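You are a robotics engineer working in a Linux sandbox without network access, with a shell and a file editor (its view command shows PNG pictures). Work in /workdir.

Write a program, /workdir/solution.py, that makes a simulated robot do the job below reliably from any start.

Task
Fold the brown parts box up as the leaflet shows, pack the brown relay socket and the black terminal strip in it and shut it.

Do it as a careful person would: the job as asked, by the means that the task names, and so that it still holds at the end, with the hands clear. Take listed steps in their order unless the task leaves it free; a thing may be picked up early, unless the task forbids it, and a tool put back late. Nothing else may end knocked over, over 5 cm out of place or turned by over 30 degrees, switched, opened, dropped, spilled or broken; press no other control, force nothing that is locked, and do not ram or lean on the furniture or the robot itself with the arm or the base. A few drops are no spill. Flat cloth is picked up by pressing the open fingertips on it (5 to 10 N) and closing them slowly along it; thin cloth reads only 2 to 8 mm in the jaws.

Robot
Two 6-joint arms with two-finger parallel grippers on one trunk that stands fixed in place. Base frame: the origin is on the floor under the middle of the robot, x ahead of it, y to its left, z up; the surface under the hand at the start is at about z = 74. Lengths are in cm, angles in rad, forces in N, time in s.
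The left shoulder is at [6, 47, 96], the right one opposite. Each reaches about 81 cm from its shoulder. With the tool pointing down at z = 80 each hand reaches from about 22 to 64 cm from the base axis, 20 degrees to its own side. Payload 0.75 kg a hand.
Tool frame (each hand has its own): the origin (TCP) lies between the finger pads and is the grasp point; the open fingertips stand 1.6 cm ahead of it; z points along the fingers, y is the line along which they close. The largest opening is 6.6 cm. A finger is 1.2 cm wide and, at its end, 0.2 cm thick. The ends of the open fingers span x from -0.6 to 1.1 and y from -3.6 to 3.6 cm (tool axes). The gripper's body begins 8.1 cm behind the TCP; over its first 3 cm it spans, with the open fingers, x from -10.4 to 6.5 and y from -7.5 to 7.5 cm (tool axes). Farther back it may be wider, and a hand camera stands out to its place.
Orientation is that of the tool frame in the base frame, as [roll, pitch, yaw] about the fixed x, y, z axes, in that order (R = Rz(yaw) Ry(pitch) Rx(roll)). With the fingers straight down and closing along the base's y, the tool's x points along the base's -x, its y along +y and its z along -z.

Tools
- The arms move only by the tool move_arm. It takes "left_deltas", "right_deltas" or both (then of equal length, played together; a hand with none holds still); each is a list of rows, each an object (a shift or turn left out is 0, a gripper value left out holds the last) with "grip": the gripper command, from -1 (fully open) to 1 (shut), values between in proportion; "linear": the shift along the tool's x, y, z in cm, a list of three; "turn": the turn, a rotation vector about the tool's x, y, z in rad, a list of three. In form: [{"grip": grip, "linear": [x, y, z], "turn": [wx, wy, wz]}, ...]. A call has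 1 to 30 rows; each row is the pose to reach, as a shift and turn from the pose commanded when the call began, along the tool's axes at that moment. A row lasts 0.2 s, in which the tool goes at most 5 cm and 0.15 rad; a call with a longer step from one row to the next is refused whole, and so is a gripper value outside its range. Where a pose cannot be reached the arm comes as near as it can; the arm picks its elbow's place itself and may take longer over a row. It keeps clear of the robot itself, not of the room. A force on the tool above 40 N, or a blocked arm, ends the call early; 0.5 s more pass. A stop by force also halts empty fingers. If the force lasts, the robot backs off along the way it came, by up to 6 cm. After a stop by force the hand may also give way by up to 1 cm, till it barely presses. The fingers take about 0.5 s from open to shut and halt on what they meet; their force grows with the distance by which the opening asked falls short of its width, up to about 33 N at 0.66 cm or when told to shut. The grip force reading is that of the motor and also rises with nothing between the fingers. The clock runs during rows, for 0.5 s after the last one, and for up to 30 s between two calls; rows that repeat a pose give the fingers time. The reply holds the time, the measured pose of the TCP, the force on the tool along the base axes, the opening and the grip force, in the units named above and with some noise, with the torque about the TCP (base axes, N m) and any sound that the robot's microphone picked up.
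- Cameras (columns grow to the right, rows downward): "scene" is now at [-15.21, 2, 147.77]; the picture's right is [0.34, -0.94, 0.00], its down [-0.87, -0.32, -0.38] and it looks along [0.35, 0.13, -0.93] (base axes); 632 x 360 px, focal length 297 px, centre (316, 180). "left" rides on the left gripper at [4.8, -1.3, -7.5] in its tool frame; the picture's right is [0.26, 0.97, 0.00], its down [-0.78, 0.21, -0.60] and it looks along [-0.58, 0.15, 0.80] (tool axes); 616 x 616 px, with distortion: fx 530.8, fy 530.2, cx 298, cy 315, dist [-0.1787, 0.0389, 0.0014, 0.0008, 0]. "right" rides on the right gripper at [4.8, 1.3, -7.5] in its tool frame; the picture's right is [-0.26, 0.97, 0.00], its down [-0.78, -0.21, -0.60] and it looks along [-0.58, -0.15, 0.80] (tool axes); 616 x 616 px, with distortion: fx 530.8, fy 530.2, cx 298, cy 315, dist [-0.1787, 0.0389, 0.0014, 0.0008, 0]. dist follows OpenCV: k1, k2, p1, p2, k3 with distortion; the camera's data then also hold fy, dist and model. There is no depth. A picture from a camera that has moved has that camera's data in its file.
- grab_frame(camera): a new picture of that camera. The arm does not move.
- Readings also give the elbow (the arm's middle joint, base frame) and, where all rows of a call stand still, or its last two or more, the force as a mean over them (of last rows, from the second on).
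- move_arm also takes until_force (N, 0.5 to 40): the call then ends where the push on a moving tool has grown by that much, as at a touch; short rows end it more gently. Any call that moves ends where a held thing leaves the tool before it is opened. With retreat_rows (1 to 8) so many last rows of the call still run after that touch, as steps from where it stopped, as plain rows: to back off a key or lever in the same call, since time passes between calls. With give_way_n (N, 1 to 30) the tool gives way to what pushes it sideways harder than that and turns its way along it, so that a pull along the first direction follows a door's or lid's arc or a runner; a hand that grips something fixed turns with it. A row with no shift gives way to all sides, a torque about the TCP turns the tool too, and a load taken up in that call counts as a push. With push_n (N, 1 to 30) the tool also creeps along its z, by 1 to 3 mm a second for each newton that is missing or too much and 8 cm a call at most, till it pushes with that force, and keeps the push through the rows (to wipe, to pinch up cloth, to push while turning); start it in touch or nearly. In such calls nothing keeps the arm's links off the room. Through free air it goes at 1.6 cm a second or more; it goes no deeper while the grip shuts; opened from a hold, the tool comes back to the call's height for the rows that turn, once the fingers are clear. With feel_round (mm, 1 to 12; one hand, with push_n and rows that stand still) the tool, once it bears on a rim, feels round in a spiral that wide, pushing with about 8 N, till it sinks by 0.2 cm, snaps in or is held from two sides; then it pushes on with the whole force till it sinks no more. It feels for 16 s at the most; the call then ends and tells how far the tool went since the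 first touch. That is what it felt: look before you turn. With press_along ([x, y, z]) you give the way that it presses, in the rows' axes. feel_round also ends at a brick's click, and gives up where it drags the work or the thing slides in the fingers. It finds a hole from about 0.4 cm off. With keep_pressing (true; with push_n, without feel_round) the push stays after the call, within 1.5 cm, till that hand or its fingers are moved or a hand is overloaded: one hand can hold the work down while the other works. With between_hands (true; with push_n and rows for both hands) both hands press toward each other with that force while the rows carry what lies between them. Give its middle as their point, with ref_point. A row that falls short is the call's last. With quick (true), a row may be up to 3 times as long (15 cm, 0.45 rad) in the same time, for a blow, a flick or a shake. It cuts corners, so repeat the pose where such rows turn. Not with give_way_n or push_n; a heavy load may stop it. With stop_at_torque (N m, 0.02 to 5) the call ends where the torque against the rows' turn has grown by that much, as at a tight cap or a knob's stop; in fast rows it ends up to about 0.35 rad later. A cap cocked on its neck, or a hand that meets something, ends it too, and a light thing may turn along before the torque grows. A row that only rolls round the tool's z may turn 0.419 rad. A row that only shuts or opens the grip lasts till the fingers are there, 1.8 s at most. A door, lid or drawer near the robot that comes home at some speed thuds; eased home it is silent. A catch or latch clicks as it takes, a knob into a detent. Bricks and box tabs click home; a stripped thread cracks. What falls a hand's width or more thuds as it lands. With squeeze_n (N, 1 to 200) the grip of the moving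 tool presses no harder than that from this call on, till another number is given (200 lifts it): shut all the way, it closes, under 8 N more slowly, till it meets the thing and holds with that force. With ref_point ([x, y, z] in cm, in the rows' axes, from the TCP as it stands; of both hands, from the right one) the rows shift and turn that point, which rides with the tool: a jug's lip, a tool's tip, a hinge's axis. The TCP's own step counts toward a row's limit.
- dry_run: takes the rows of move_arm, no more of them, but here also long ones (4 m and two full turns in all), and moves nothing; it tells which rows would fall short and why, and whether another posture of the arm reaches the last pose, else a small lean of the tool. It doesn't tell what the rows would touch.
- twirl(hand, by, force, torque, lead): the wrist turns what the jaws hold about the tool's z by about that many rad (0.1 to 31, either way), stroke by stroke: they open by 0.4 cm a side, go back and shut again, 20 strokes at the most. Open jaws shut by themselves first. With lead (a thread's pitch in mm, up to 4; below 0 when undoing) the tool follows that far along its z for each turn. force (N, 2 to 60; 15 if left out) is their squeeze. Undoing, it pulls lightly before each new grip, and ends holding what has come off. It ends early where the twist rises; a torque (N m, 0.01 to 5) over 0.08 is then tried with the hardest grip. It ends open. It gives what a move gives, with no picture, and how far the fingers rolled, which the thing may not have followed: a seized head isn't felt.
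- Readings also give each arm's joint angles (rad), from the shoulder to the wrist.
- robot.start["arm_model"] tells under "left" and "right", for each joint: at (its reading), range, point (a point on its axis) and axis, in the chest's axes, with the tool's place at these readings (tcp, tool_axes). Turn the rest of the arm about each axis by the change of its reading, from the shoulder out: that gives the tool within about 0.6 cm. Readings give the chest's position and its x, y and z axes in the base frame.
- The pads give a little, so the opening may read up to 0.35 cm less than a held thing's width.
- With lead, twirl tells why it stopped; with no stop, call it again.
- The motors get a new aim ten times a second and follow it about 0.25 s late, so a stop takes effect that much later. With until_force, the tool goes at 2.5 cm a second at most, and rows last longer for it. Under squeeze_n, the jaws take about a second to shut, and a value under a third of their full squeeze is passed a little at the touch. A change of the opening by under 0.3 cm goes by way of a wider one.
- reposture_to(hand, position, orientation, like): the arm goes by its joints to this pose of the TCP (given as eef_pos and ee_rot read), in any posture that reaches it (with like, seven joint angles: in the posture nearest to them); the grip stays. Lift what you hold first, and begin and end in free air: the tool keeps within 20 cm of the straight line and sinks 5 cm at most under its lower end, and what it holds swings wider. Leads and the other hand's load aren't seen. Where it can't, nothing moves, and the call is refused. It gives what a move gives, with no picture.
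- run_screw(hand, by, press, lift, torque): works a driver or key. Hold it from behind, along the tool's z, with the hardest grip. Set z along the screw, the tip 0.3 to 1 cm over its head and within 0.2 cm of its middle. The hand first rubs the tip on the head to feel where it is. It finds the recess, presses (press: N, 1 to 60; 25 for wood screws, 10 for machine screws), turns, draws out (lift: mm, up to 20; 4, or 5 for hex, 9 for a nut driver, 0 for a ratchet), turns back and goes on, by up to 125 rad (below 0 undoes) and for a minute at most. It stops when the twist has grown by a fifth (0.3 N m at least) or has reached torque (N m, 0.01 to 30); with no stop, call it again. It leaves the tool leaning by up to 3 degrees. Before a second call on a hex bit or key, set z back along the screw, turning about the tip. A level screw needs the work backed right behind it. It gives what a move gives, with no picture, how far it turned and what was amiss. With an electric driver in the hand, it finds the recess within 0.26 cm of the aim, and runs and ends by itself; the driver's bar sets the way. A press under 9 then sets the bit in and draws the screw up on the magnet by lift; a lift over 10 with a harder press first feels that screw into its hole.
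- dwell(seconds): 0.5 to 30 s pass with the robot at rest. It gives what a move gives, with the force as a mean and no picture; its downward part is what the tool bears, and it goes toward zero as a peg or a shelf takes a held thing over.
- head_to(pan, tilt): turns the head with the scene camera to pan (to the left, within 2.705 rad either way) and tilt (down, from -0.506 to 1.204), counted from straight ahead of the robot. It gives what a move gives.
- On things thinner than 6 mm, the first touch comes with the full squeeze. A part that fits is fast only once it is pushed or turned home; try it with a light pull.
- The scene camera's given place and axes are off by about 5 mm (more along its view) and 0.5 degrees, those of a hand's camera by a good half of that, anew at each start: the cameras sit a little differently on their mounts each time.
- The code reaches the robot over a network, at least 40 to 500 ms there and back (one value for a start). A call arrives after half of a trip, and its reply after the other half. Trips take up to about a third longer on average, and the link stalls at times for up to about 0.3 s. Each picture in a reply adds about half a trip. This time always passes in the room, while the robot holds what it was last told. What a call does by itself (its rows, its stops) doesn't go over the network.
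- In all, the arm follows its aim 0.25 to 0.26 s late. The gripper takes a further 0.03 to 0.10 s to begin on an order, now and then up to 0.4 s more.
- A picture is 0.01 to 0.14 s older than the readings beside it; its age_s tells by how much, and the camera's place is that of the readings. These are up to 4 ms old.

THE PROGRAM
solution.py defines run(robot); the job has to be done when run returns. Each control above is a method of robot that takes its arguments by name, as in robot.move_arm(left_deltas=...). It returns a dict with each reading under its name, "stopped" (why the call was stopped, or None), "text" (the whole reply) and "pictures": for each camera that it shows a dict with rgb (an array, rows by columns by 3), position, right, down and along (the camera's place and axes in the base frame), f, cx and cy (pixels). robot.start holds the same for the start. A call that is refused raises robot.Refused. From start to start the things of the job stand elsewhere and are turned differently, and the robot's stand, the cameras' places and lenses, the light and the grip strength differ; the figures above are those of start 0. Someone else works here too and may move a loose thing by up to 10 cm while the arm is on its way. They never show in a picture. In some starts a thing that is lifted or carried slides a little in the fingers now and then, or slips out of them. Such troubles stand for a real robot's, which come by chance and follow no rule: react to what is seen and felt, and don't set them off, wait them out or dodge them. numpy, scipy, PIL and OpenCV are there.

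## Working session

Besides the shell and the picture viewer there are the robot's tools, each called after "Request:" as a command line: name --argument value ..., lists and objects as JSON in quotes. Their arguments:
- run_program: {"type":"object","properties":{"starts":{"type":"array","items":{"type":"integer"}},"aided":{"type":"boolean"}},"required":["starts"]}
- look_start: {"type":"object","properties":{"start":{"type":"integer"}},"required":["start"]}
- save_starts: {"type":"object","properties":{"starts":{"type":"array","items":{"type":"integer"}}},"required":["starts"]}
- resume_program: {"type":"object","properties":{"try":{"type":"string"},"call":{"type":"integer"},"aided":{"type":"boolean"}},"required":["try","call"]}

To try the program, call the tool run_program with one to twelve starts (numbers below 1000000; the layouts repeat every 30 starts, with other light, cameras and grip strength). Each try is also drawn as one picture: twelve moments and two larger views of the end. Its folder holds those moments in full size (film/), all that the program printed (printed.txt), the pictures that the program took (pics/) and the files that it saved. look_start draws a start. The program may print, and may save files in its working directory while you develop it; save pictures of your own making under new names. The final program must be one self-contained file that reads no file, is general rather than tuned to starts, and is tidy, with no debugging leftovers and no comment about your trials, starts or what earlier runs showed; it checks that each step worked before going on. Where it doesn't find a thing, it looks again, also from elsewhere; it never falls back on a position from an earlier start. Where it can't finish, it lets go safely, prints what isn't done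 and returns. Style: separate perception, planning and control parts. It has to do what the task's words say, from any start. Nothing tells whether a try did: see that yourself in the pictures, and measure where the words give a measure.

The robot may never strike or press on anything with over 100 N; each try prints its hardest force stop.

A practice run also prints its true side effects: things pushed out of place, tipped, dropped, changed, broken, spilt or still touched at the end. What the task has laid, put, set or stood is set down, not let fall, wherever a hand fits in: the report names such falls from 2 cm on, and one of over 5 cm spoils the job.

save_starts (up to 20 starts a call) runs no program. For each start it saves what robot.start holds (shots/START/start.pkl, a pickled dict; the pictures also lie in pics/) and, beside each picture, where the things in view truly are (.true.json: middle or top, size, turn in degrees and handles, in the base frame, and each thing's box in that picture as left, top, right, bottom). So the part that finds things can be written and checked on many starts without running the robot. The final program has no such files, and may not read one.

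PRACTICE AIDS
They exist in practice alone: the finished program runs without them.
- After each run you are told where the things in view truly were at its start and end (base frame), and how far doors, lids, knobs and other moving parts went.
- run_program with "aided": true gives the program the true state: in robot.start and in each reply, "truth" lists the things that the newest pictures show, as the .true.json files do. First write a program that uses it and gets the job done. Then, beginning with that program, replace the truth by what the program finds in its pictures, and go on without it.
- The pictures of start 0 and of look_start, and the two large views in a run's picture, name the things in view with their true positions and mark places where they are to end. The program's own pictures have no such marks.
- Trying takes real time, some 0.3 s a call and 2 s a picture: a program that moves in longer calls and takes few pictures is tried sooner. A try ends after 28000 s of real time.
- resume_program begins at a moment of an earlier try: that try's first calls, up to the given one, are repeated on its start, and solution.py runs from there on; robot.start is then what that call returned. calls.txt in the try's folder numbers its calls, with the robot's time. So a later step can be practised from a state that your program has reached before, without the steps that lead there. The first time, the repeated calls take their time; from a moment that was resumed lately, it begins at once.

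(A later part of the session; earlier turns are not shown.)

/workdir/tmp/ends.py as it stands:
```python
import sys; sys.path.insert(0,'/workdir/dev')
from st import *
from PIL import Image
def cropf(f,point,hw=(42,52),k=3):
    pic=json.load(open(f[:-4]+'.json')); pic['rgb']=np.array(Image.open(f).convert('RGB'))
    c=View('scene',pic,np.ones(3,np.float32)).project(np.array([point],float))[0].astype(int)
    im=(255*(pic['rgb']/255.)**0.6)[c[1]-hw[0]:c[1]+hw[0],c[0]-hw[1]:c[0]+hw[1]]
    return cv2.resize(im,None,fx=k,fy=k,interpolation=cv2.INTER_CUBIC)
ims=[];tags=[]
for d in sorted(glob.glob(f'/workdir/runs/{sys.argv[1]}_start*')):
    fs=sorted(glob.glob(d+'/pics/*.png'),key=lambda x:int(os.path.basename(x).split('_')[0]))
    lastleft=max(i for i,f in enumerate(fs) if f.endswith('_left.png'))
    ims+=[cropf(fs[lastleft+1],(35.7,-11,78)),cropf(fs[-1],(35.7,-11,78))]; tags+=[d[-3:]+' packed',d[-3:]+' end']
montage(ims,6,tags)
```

View /workdir/tmp/s.png

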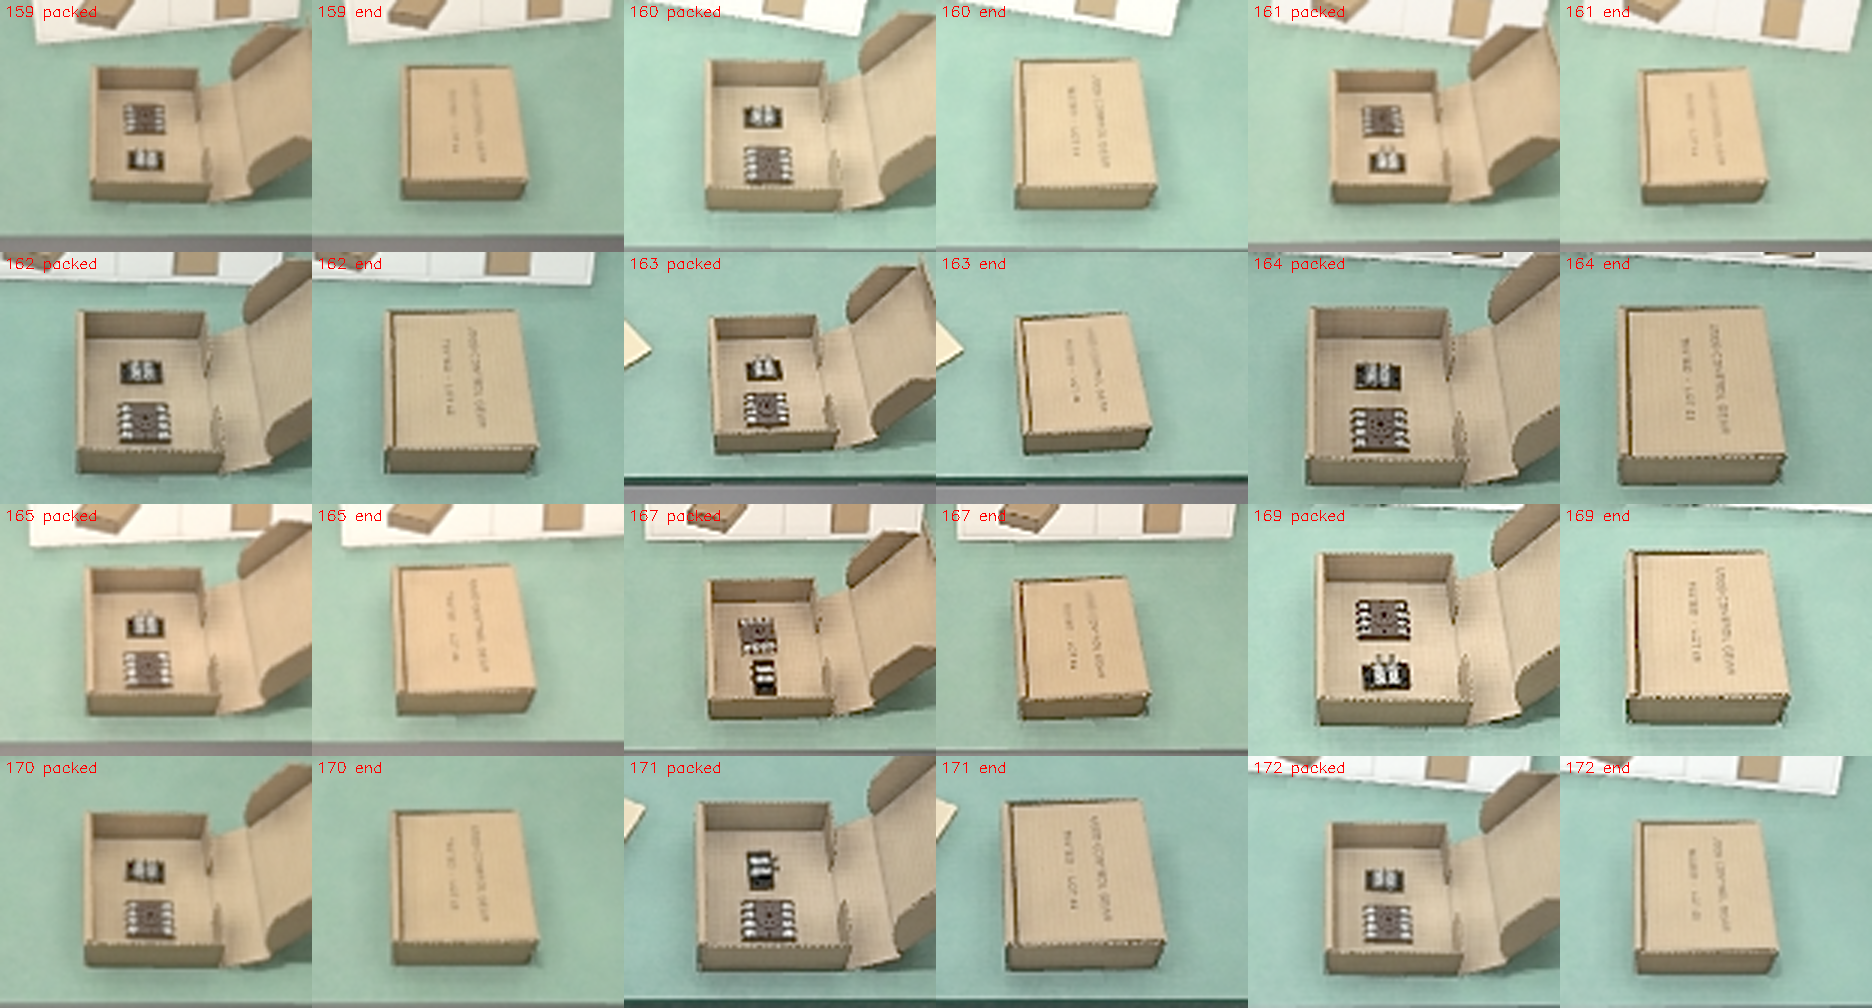

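Request:
run_program --starts '[173,174,175,176,177,178,179]'

```text
start 173: the program ran to its end; ended at 862 s after 407 calls; force stops 0; side effects: none; picture: runs/074_start173/film.png
truly, at the start (base frame, cm): brown parts box middle [44.6, -9.8, 74.1], turned 147.0 degrees; brown relay socket middle [36.9, 18.2, 75.9], turned -174.0 degrees; brown parts box inside top [44.5, -9.9, 74.3], turned 147.0 degrees; black terminal strip middle [37.0, 28.7, 75.9], turned -99.0 degrees; order board middle [36.8, 23.7, 74.5], turned -179.0 degrees; brown parts box right front ear middle [40.1, 5.3, 74.1], turned to -0.0 degrees (shut 90.0, open 0.0); brown parts box right back ear middle [29.0, -11.9, 74.1], turned to 0.0 degrees (shut 90.0, open 0.0); brown parts box right side middle [34.6, -3.3, 74.1], turned to -0.0 degrees (shut 90.0, open 0.0); brown parts box right lid wing middle [24.3, -21.3, 74.1], turned to 0.0 degrees (shut 90.0, open 0.0); brown parts box back wall middle [38.9, -18.5, 74.1], turned to -0.0 degrees (shut 90.0, open 0.0); brown parts box inner wall middle [53.6, 4.1, 74.1], turned to -0.0 degrees (shut 90.0, open 0.0); brown parts box wall top middle [51.9, 1.6, 74.1], turned to -0.0 degrees (shut 90.0, open 0.0); brown parts box lid middle [33.5, -26.9, 74.1], turned to 0.0 degrees (shut 90.0, open 0.0); brown parts box front wall middle [50.2, -1.0, 74.1], turned to -0.0 degrees (shut 90.0, open 0.0); brown parts box lid flap middle [28.4, -34.8, 74.1], turned to 0.0 degrees (shut 90.0, open 0.0); brown parts box left back ear middle [49.0, -24.9, 74.1], turned to 0.0 degrees (shut 90.0, open 0.0)
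truly, at the end (base frame, cm): black terminal strip middle [39.3, -8.9, 75.2], turned -178.0 degrees; order board middle [36.8, 23.7, 74.5], turned -179.0 degrees; brown parts box lid middle [35.9, -9.9, 79.3], turned to 94.8 degrees (shut 90.0, open 0.0); brown parts box right side middle [26.8, -9.2, 76.9], turned to 90.2 degrees (shut 90.0, open 0.0)
truly, parts that move: brown parts box right front ear turns from 90 (shut) to 0 (open) degrees: -0 at the start, -67.8 to 149.1 on the way, 89.6 at the end; brown parts box right back ear turns from 90 (shut) to 0 (open) degrees: 0 at the start, -64.5 to 152.2 on the way, 89.5 at the end; brown parts box right side turns from 90 (shut) to 0 (open) degrees: -0 at the start, -0 to 157.7 on the way, 90.2 at the end; brown parts box right lid wing turns from 90 (shut) to 0 (open) degrees: 0 at the start, 0 to 153.9 on the way, 91.6 at the end; brown parts box back wall turns from 90 (shut) to 0 (open) degrees: -0 at the start, -0.5 to 90.5 on the way, 87.9 at the end; brown parts box inner wall turns from 90 (shut) to 0 (open) degrees: -0 at the start, -0 to 109.2 on the way, 85.2 at the end; brown parts box wall top turns from 90 (shut) to 0 (open) degrees: -0 at the start, -0.2 to 97.1 on the way, 94.1 at the end; brown parts box lid turns from 90 (shut) to 0 (open) degrees: 0 at the start, -0.4 to 94.8 on the way, 94.8 at the end
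raising a side: it has sprung flat again
The box is folded, packed and shut.

start 174: the program ran to its end; ended at 798 s after 340 calls; force stops 0; side effects: none; picture: runs/074_start174/film.png
truly, at the start (base frame, cm): brown parts box middle [39.2, -4.7, 74.1], turned -178.0 degrees; brown relay socket middle [46.5, 21.1, 75.9], turned 173.0 degrees; brown parts box inside top [39.2, -4.9, 74.3], turned -178.0 degrees; black terminal strip middle [49.0, 31.2, 75.9], turned -112.0 degrees; brown parts box right back ear middle [27.7, -15.4, 74.1], turned to 0.0 degrees (shut 90.0, open 0.0); brown parts box right side middle [27.3, -5.2, 74.1], turned to -0.0 degrees (shut 90.0, open 0.0); brown parts box back wall middle [39.6, -15.2, 74.1], turned to -0.0 degrees (shut 90.0, open 0.0); order board middle [47.7, 26.4, 74.5], turned 168.0 degrees; brown parts box right lid wing middle [29.2, -25.8, 74.1], turned to 0.0 degrees (shut 90.0, open 0.0); brown parts box lid middle [40.0, -25.0, 74.1], turned to 0.0 degrees (shut 90.0, open 0.0); brown parts box right front ear middle [27.0, 5.1, 74.1], turned to -0.0 degrees (shut 90.0, open 0.0); brown parts box front wall middle [38.9, 5.7, 74.1], turned to -0.0 degrees (shut 90.0, open 0.0); brown parts box left back ear middle [51.5, -14.6, 74.1], turned to 0.0 degrees (shut 90.0, open 0.0); brown parts box left side middle [51.1, -4.3, 74.1], turned to -0.0 degrees (shut 90.0, open 0.0); brown parts box wall top middle [38.8, 8.8, 74.1], turned to -0.0 degrees (shut 90.0, open 0.0); brown parts box inner wall middle [38.6, 11.8, 74.1], turned to -0.0 degrees (shut 90.0, open 0.0)
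truly, at the end (base frame, cm): black terminal strip middle [38.2, -9.5, 75.2], turned -178.0 degrees; order board middle [47.5, 26.5, 74.5], turned 167.0 degrees; brown parts box lid middle [35.1, -10.3, 79.4], turned to 94.4 degrees (shut 90.0, open 0.0); brown parts box right side middle [26.0, -9.3, 76.9], turned to 90.3 degrees (shut 90.0, open 0.0)
truly, parts that move: brown parts box right back ear turns from 90 (shut) to 0 (open) degrees: 0 at the start, -36.3 to 150.7 on the way, 89.6 at the end; brown parts box right side turns from 90 (shut) to 0 (open) degrees: -0 at the start, -0 to 158.1 on the way, 90.3 at the end; brown parts box back wall turns from 90 (shut) to 0 (open) degrees: -0 at the start, -1.5 to 90.5 on the way, 87.9 at the end; brown parts box right lid wing turns from 90 (shut) to 0 (open) degrees: 0 at the start, -0.3 to 155.1 on the way, 92.5 at the end; brown parts box lid turns from 90 (shut) to 0 (open) degrees: 0 at the start, -0.4 to 94.4 on the way, 94.4 at the end; brown parts box right front ear turns from 90 (shut) to 0 (open) degrees: -0 at the start, -69.3 to 146.7 on the way, 89.6 at the end; brown parts box front wall turns from 90 (shut) to 0 (open) degrees: -0 at the start, -1.7 to 90.7 on the way, 89.5 at the end; brown parts box left back ear turns from 90 (shut) to 0 (open) degrees: 0 at the start, -64.8 to 155.8 on the way, 90.3 at the end
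The box is folded, packed and shut.

start 175: the program ran to its end; ended at 861 s after 384 calls; force stops 0; side effects: none; picture: runs/074_start175/film.png
truly, at the start (base frame, cm): brown parts box middle [40.4, -15.7, 74.1], turned -154.0 degrees; brown relay socket middle [41.4, 28.2, 75.9], turned -75.0 degrees; brown parts box inside top [40.4, -15.9, 74.3], turned -154.0 degrees; black terminal strip middle [31.1, 26.7, 75.9], turned 0.0 degrees; brown parts box right side middle [29.7, -21.0, 74.1], turned to -0.0 degrees (shut 90.0, open 0.0); brown parts box right front ear middle [25.1, -11.8, 74.1], turned to -0.0 degrees (shut 90.0, open 0.0); order board middle [36.0, 27.3, 74.5], turned -80.0 degrees; brown parts box front wall middle [35.7, -6.4, 74.1], turned to -0.0 degrees (shut 90.0, open 0.0); brown parts box wall top middle [34.4, -3.6, 74.1], turned to -0.0 degrees (shut 90.0, open 0.0); brown parts box inner wall middle [33.0, -0.9, 74.1], turned to -0.0 degrees (shut 90.0, open 0.0); brown parts box right back ear middle [34.3, -30.2, 74.1], turned to 0.0 degrees (shut 90.0, open 0.0); brown parts box back wall middle [45.0, -25.1, 74.1], turned to -0.0 degrees (shut 90.0, open 0.0); brown parts box left side middle [51.0, -10.4, 74.1], turned to -0.0 degrees (shut 90.0, open 0.0); brown parts box left front ear middle [46.5, -1.3, 74.1], turned to -0.0 degrees (shut 90.0, open 0.0); brown parts box left back ear middle [55.6, -19.6, 74.1], turned to 0.0 degrees (shut 90.0, open 0.0); brown parts box right lid wing middle [39.9, -39.0, 74.1], turned to 0.0 degrees (shut 90.0, open 0.0)
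truly, at the end (base frame, cm): brown relay socket middle [39.4, -8.8, 75.2], turned -178.0 degrees; order board middle [36.0, 27.3, 74.5], turned -80.0 degrees; brown parts box lid middle [36.1, -10.0, 79.3], turned to 94.8 degrees (shut 90.0, open 0.0); brown parts box right side middle [27.0, -9.2, 76.9], turned to 89.9 degrees (shut 90.0, open 0.0)
truly, parts that move: brown parts box right side turns from 90 (shut) to 0 (open) degrees: -0 at the start, -0 to 158.6 on the way, 89.9 at the end; brown parts box right front ear turns from 90 (shut) to 0 (open) degrees: -0 at the start, -70.9 to 147.5 on the way, 89.6 at the end; brown parts box front wall turns from 90 (shut) to 0 (open) degrees: -0 at the start, -0.8 to 90.5 on the way, 89.5 at the end; brown parts box wall top turns from 90 (shut) to 0 (open) degrees: -0 at the start, -0.2 to 97.3 on the way, 94.7 at the end; brown parts box inner wall turns from 90 (shut) to 0 (open) degrees: -0 at the start, -0 to 109.8 on the way, 84.7 at the end; brown parts box right back ear turns from 90 (shut) to 0 (open) degrees: 0 at the start, -36.5 to 152.4 on the way, 89.5 at the end; brown parts box back wall turns from 90 (shut) to 0 (open) degrees: -0 at the start, -1.6 to 90.5 on the way, 87.9 at the end; brown parts box left side turns from 90 (shut) to 0 (open) degrees: -0 at the start, -0 to 159.2 on the way, 89.8 at the end
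raising a side: it has sprung flat again
The box is folded, packed and shut.

start 176: the program ran to its end; ended at 794 s after 359 calls; force stops 0; side effects: none; picture: runs/074_start176/film.png
truly, at the start (base frame, cm): brown parts box middle [44.0, -20.6, 74.1], turned 170.0 degrees; brown relay socket middle [57.8, 24.1, 75.9], turned 55.0 degrees; brown parts box inside top [44.0, -20.7, 74.3], turned 170.0 degrees; black terminal strip middle [65.7, 17.2, 75.9], turned 130.0 degrees; brown parts box right side middle [32.3, -18.5, 74.1], turned to -0.0 degrees (shut 90.0, open 0.0); folded blue t-shirt middle [50.2, 74.9, 76.9], turned -179.0 degrees; brown parts box right front ear middle [34.1, -8.4, 74.1], turned to -0.0 degrees (shut 90.0, open 0.0); brown parts box front wall middle [45.8, -10.3, 74.1], turned to -0.0 degrees (shut 90.0, open 0.0); brown parts box wall top middle [46.4, -7.3, 74.1], turned to -0.0 degrees (shut 90.0, open 0.0); folded blue t-shirt middle [50.6, 74.3, 74.9], turned 179.0 degrees; brown parts box right back ear middle [30.5, -28.6, 74.1], turned to 0.0 degrees (shut 90.0, open 0.0); brown parts box back wall middle [42.2, -30.8, 74.1], turned to -0.0 degrees (shut 90.0, open 0.0); brown parts box inner wall middle [46.9, -4.3, 74.1], turned to -0.0 degrees (shut 90.0, open 0.0); brown parts box left side middle [55.8, -22.6, 74.1], turned to -0.0 degrees (shut 90.0, open 0.0); brown parts box left front ear middle [57.5, -12.5, 74.1], turned to -0.0 degrees (shut 90.0, open 0.0); brown parts box left back ear middle [54.0, -32.7, 74.1], turned to 0.0 degrees (shut 90.0, open 0.0)
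truly, at the end (base frame, cm): black terminal strip middle [39.7, -9.0, 75.2], turned 87.0 degrees; brown parts box lid middle [36.0, -10.0, 79.3], turned to 94.6 degrees (shut 90.0, open 0.0); brown parts box right side middle [26.9, -9.3, 76.9], turned to 90.1 degrees (shut 90.0, open 0.0); folded blue t-shirt middle [50.2, 74.9, 76.9], turned -179.0 degrees
truly, parts that move: brown parts box right side turns from 90 (shut) to 0 (open) degrees: -0 at the start, -0 to 158.5 on the way, 90.1 at the end; brown parts box right front ear turns from 90 (shut) to 0 (open) degrees: -0 at the start, -70.5 to 146.9 on the way, 89.6 at the end; brown parts box front wall turns from 90 (shut) to 0 (open) degrees: -0 at the start, -1.2 to 90.5 on the way, 89.5 at the end; brown parts box wall top turns from 90 (shut) to 0 (open) degrees: -0 at the start, -0.1 to 97.2 on the way, 94 at the end; brown parts box right back ear turns from 90 (shut) to 0 (open) degrees: 0 at the start, -36.6 to 154.6 on the way, 89.6 at the end; brown parts box back wall turns from 90 (shut) to 0 (open) degrees: -0 at the start, -0.7 to 90.5 on the way, 87.9 at the end; brown parts box inner wall turns from 90 (shut) to 0 (open) degrees: -0 at the start, -0 to 109.4 on the way, 85.3 at the end; brown parts box left side turns from 90 (shut) to 0 (open) degrees: -0 at the start, -0 to 159.1 on the way, 89.8 at the end
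The box is folded, packed and shut.

start 177: the program ran to its end; ended at 735 s after 353 calls; force stops 0; side effects: none; picture: runs/074_start177/film.png
truly, at the start (base frame, cm): brown parts box middle [38.6, -10.6, 74.1], turned -180.0 degrees; brown relay socket middle [45.4, 19.1, 75.9], turned 100.0 degrees; brown parts box inside top [38.6, -10.8, 74.3], turned -180.0 degrees; black terminal strip middle [55.9, 19.8, 75.9], turned 175.0 degrees; brown parts box inner wall middle [38.4, 5.9, 74.1], turned to -0.0 degrees (shut 90.0, open 0.0); brown parts box wall top middle [38.5, 2.9, 74.1], turned to -0.0 degrees (shut 90.0, open 0.0); brown parts box right side middle [26.6, -10.7, 74.1], turned to -0.0 degrees (shut 90.0, open 0.0); brown parts box front wall middle [38.5, -0.2, 74.1], turned to -0.0 degrees (shut 90.0, open 0.0); brown parts box right front ear middle [26.6, -0.5, 74.1], turned to -0.0 degrees (shut 90.0, open 0.0); order board middle [50.9, 19.6, 74.5], turned 95.0 degrees; brown parts box right back ear middle [26.7, -21.0, 74.1], turned to 0.0 degrees (shut 90.0, open 0.0); brown parts box back wall middle [38.6, -21.0, 74.1], turned to -0.0 degrees (shut 90.0, open 0.0); brown parts box left front ear middle [50.4, -0.3, 74.1], turned to -0.0 degrees (shut 90.0, open 0.0); brown parts box right lid wing middle [27.9, -31.4, 74.1], turned to 0.0 degrees (shut 90.0, open 0.0); brown parts box left side middle [50.5, -10.5, 74.1], turned to -0.0 degrees (shut 90.0, open 0.0); brown parts box lid middle [38.7, -30.9, 74.1], turned to 0.0 degrees (shut 90.0, open 0.0)
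truly, at the end (base frame, cm): black terminal strip middle [39.0, -8.7, 75.2], turned 86.0 degrees; brown parts box back wall middle [35.4, -16.6, 76.9], turned to 87.9 degrees (shut 90.0, open 0.0); order board middle [50.9, 19.5, 74.5], turned 95.0 degrees; brown parts box lid middle [35.7, -9.5, 79.3], turned to 94.8 degrees (shut 90.0, open 0.0)
truly, parts that move: brown parts box inner wall turns from 90 (shut) to 0 (open) degrees: -0 at the start, -0 to 109.4 on the way, 85.2 at the end; brown parts box wall top turns from 90 (shut) to 0 (open) degrees: -0 at the start, -0.2 to 96.8 on the way, 94.1 at the end; brown parts box right side turns from 90 (shut) to 0 (open) degrees: -0 at the start, -0 to 157.5 on the way, 89.7 at the end; brown parts box front wall turns from 90 (shut) to 0 (open) degrees: -0 at the start, -1.3 to 90.5 on the way, 89.5 at the end; brown parts box right front ear turns from 90 (shut) to 0 (open) degrees: -0 at the start, -67.2 to 150 on the way, 89.6 at the end; brown parts box right back ear turns from 90 (shut) to 0 (open) degrees: 0 at the start, -62.7 to 150.8 on the way, 89.5 at the end; brown parts box back wall turns from 90 (shut) to 0 (open) degrees: -0 at the start, -1 to 90.5 on the way, 87.9 at the end; brown parts box left front ear turns from 90 (shut) to 0 (open) degrees: -0 at the start, -68.5 to 154.6 on the way, 89.6 at the end
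The box is folded, packed and shut.

start 178: the program ran to its end; ended at 744 s after 358 calls; force stops 0; side effects: none; picture: runs/074_start178/film.png
truly, at the start (base frame, cm): brown parts box middle [34.7, -8.0, 74.1], turned -175.0 degrees; brown relay socket middle [46.1, 22.7, 75.9], turned 79.0 degrees; brown parts box inside top [34.8, -8.2, 74.3], turned -175.0 degrees; black terminal strip middle [56.1, 19.6, 75.9], turned 154.0 degrees; brown parts box inner wall middle [33.2, 8.5, 74.1], turned to -0.0 degrees (shut 90.0, open 0.0); order board middle [51.4, 21.2, 74.5], turned 74.0 degrees; brown parts box right side middle [22.9, -9.1, 74.1], turned to -0.0 degrees (shut 90.0, open 0.0); brown parts box wall top middle [33.5, 5.4, 74.1], turned to -0.0 degrees (shut 90.0, open 0.0); brown parts box right back ear middle [23.9, -19.4, 74.1], turned to 0.0 degrees (shut 90.0, open 0.0); brown parts box front wall middle [33.8, 2.4, 74.1], turned to -0.0 degrees (shut 90.0, open 0.0); brown parts box right front ear middle [21.9, 1.1, 74.1], turned to -0.0 degrees (shut 90.0, open 0.0); brown parts box back wall middle [35.7, -18.4, 74.1], turned to -0.0 degrees (shut 90.0, open 0.0); brown parts box left front ear middle [45.6, 3.3, 74.1], turned to -0.0 degrees (shut 90.0, open 0.0); brown parts box left side middle [46.6, -6.9, 74.1], turned to -0.0 degrees (shut 90.0, open 0.0); brown parts box right lid wing middle [26.0, -29.6, 74.1], turned to 0.0 degrees (shut 90.0, open 0.0); brown parts box lid middle [36.7, -28.3, 74.1], turned to 0.0 degrees (shut 90.0, open 0.0)
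truly, at the end (base frame, cm): black terminal strip middle [39.5, -8.9, 75.2], turned 86.0 degrees; order board middle [51.4, 21.2, 74.5], turned 74.0 degrees; brown parts box lid middle [36.0, -9.8, 79.3], turned to 94.8 degrees (shut 90.0, open 0.0); brown parts box right side middle [27.0, -8.5, 76.9], turned to 90.2 degrees (shut 90.0, open 0.0)
truly, parts that move: brown parts box inner wall turns from 90 (shut) to 0 (open) degrees: -0 at the start, -0 to 109.6 on the way, 85.1 at the end; brown parts box right side turns from 90 (shut) to 0 (open) degrees: -0 at the start, -0 to 158.2 on the way, 90.2 at the end; brown parts box wall top turns from 90 (shut) to 0 (open) degrees: -0 at the start, -0.2 to 98.2 on the way, 94.1 at the end; brown parts box right back ear turns from 90 (shut) to 0 (open) degrees: 0 at the start, -34.4 to 149.8 on the way, 89.5 at the end; brown parts box front wall turns from 90 (shut) to 0 (open) degrees: -0 at the start, -1.8 to 90.6 on the way, 89.5 at the end; brown parts box right front ear turns from 90 (shut) to 0 (open) degrees: -0 at the start, -69.4 to 150.5 on the way, 89.6 at the end; brown parts box back wall turns from 90 (shut) to 0 (open) degrees: -0 at the start, -1 to 90.5 on the way, 87.9 at the end; brown parts box left front ear turns from 90 (shut) to 0 (open) degrees: -0 at the start, -67.5 to 154.9 on the way, 89.6 at the end
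packing a part: the part has been moved
The box is folded, packed and shut.

start 179: the program ran to its end; ended at 838 s after 393 calls; force stops 0; side effects: none; picture: runs/074_start179/film.png
truly, at the start (base frame, cm): brown parts box middle [34.0, -24.5, 74.1], turned -172.0 degrees; brown relay socket middle [32.4, 18.5, 75.9], turned 37.0 degrees; brown parts box inside top [34.0, -24.7, 74.3], turned -172.0 degrees; black terminal strip middle [37.7, 9.5, 75.9], turned 112.0 degrees; box leaflet middle [64.4, -29.5, 87.3], turned -101.0 degrees; order board middle [35.3, 13.8, 74.5], turned 32.0 degrees; brown parts box left back ear middle [47.2, -33.0, 74.1], turned to 0.0 degrees (shut 90.0, open 0.0); brown parts box left side middle [45.8, -22.8, 74.1], turned to -0.0 degrees (shut 90.0, open 0.0); brown parts box inner wall middle [31.7, -8.1, 74.1], turned to -0.0 degrees (shut 90.0, open 0.0); brown parts box back wall middle [35.4, -34.8, 74.1], turned to -0.0 degrees (shut 90.0, open 0.0); brown parts box left lid wing middle [47.5, -43.5, 74.1], turned to 0.0 degrees (shut 90.0, open 0.0); brown parts box wall top middle [32.1, -11.1, 74.1], turned to -0.0 degrees (shut 90.0, open 0.0); brown parts box left front ear middle [44.3, -12.7, 74.1], turned to -0.0 degrees (shut 90.0, open 0.0); brown parts box lid middle [36.8, -44.6, 74.1], turned to 0.0 degrees (shut 90.0, open 0.0); brown parts box front wall middle [32.5, -14.2, 74.1], turned to -0.0 degrees (shut 90.0, open 0.0); brown parts box right back ear middle [23.6, -36.3, 74.1], turned to 0.0 degrees (shut 90.0, open 0.0)
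truly, at the end (base frame, cm): brown parts box middle [35.3, -9.4, 74.1], turned 179.0 degrees; brown relay socket middle [38.6, -9.1, 75.2], turned 1.0 degrees; folded blue t-shirt middle [40.2, 69.9, 76.9], turned -179.0 degrees; folded blue t-shirt middle [40.6, 69.3, 74.9], turned 179.0 degrees; brown parts box back wall middle [35.2, -17.1, 76.9], turned to 87.9 degrees (shut 90.0, open 0.0); brown parts box left back ear middle [41.4, -16.8, 76.9], turned to 89.6 degrees (shut 90.0, open 0.0); order board middle [35.3, 13.8, 74.5], turned 32.0 degrees; brown parts box lid middle [35.3, -10.1, 79.3], turned to 94.7 degrees (shut 90.0, open 0.0); brown parts box right side middle [26.1, -9.3, 76.9], turned to 90.3 degrees (shut 90.0, open 0.0)
truly, parts that move: brown parts box left back ear turns from 90 (shut) to 0 (open) degrees: 0 at the start, -65.9 to 155.8 on the way, 89.6 at the end; brown parts box left side turns from 90 (shut) to 0 (open) degrees: -0 at the start, -0 to 159.2 on the way, 89.8 at the end; brown parts box inner wall turns from 90 (shut) to 0 (open) degrees: -0 at the start, -0 to 109.5 on the way, 84.5 at the end; brown parts box back wall turns from 90 (shut) to 0 (open) degrees: -0 at the start, -1.3 to 90.5 on the way, 87.9 at the end; brown parts box left lid wing turns from 90 (shut) to 0 (open) degrees: 0 at the start, -0.4 to 153.9 on the way, 91.7 at the end; brown parts box wall top turns from 90 (shut) to 0 (open) degrees: -0 at the start, -0.2 to 97.4 on the way, 94.8 at the end; brown parts box left front ear turns from 90 (shut) to 0 (open) degrees: -0 at the start, -72.8 to 152.7 on the way, 89.6 at the end; brown parts box lid turns from 90 (shut) to 0 (open) degrees: 0 at the start, -0.5 to 94.7 on the way, 94.7 at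 the end
packing a part: the part has been moved
The box is folded, packed and shut.
```

```bash
cd /workdir; python3 tmp/ends.py 074; cmp solution.py runs/074_start179/solution.py && echo "final file is the one that ran"; for p in "sprung flat" "reach" "been moved" "40 N" "slipped" "Not done" "folded, packed"; do echo "$p: $(grep -l "$p" runs/07[234]_*/printed.txt | wc -l)"; done; grep -nE "open\(|pickle|truth|imwrite|print\(" solution.py
```

```text
final file is the one that ran
sprung flat: 12
reach: 4
been moved: 5
40 N: 2
slipped: 0
Not done: 0
folded, packed: 31
1364:                print(f'{what}: {trouble}')
1403:                print(trouble)
1447:                print(trouble)
1896:            print('Not done:', ', '.join(dict.fromkeys(what for what, *_ in steps[index:])))
1898:    print('The box is folded, packed and shut.')
```

View /workdir/tmp/s.png

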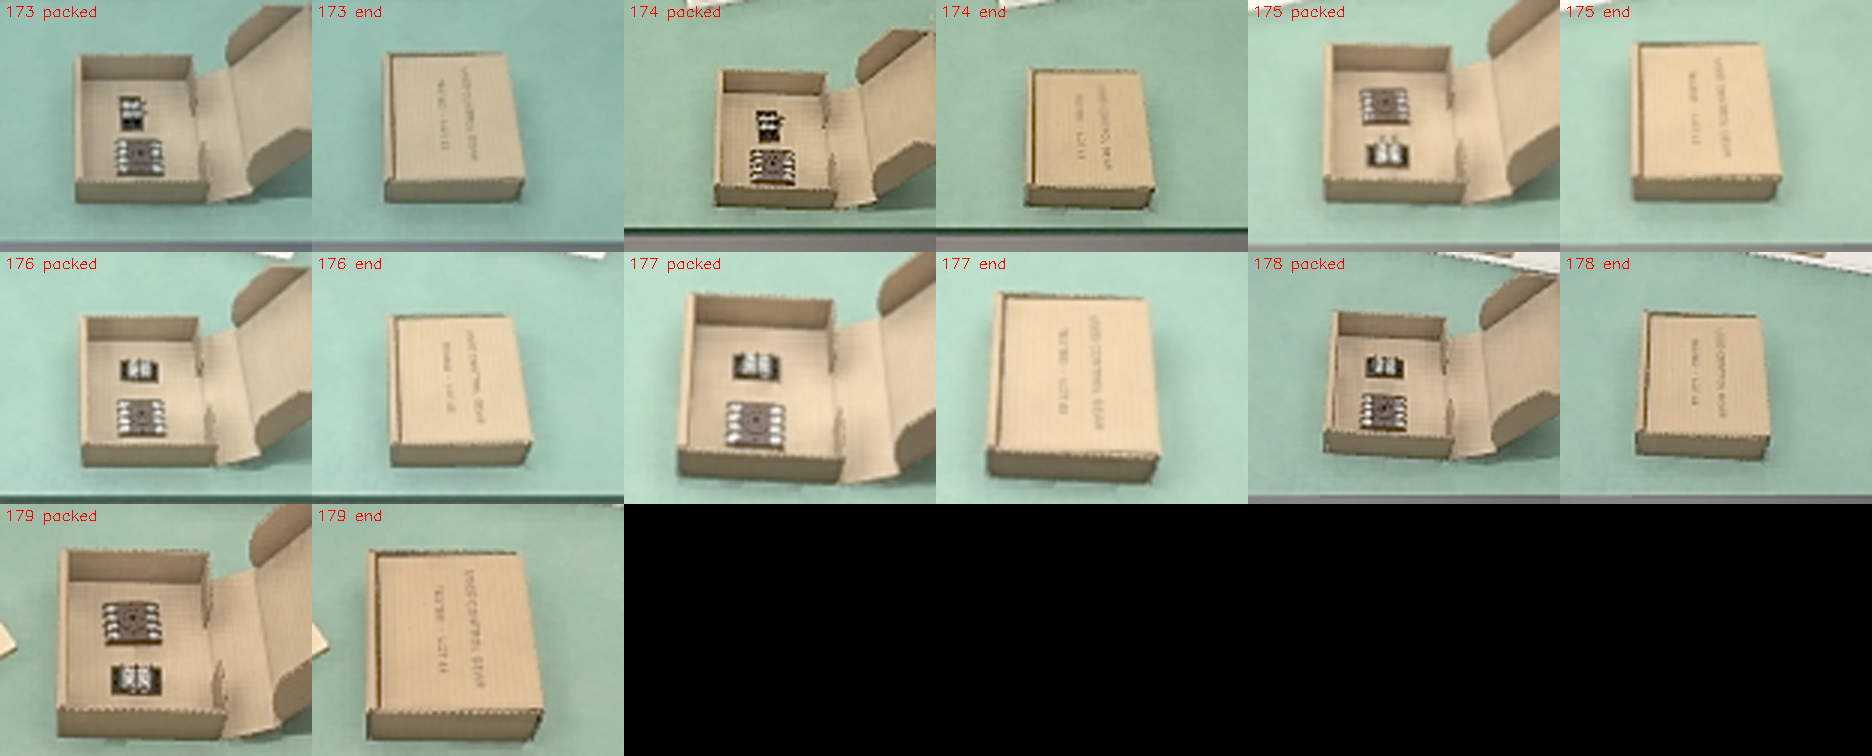

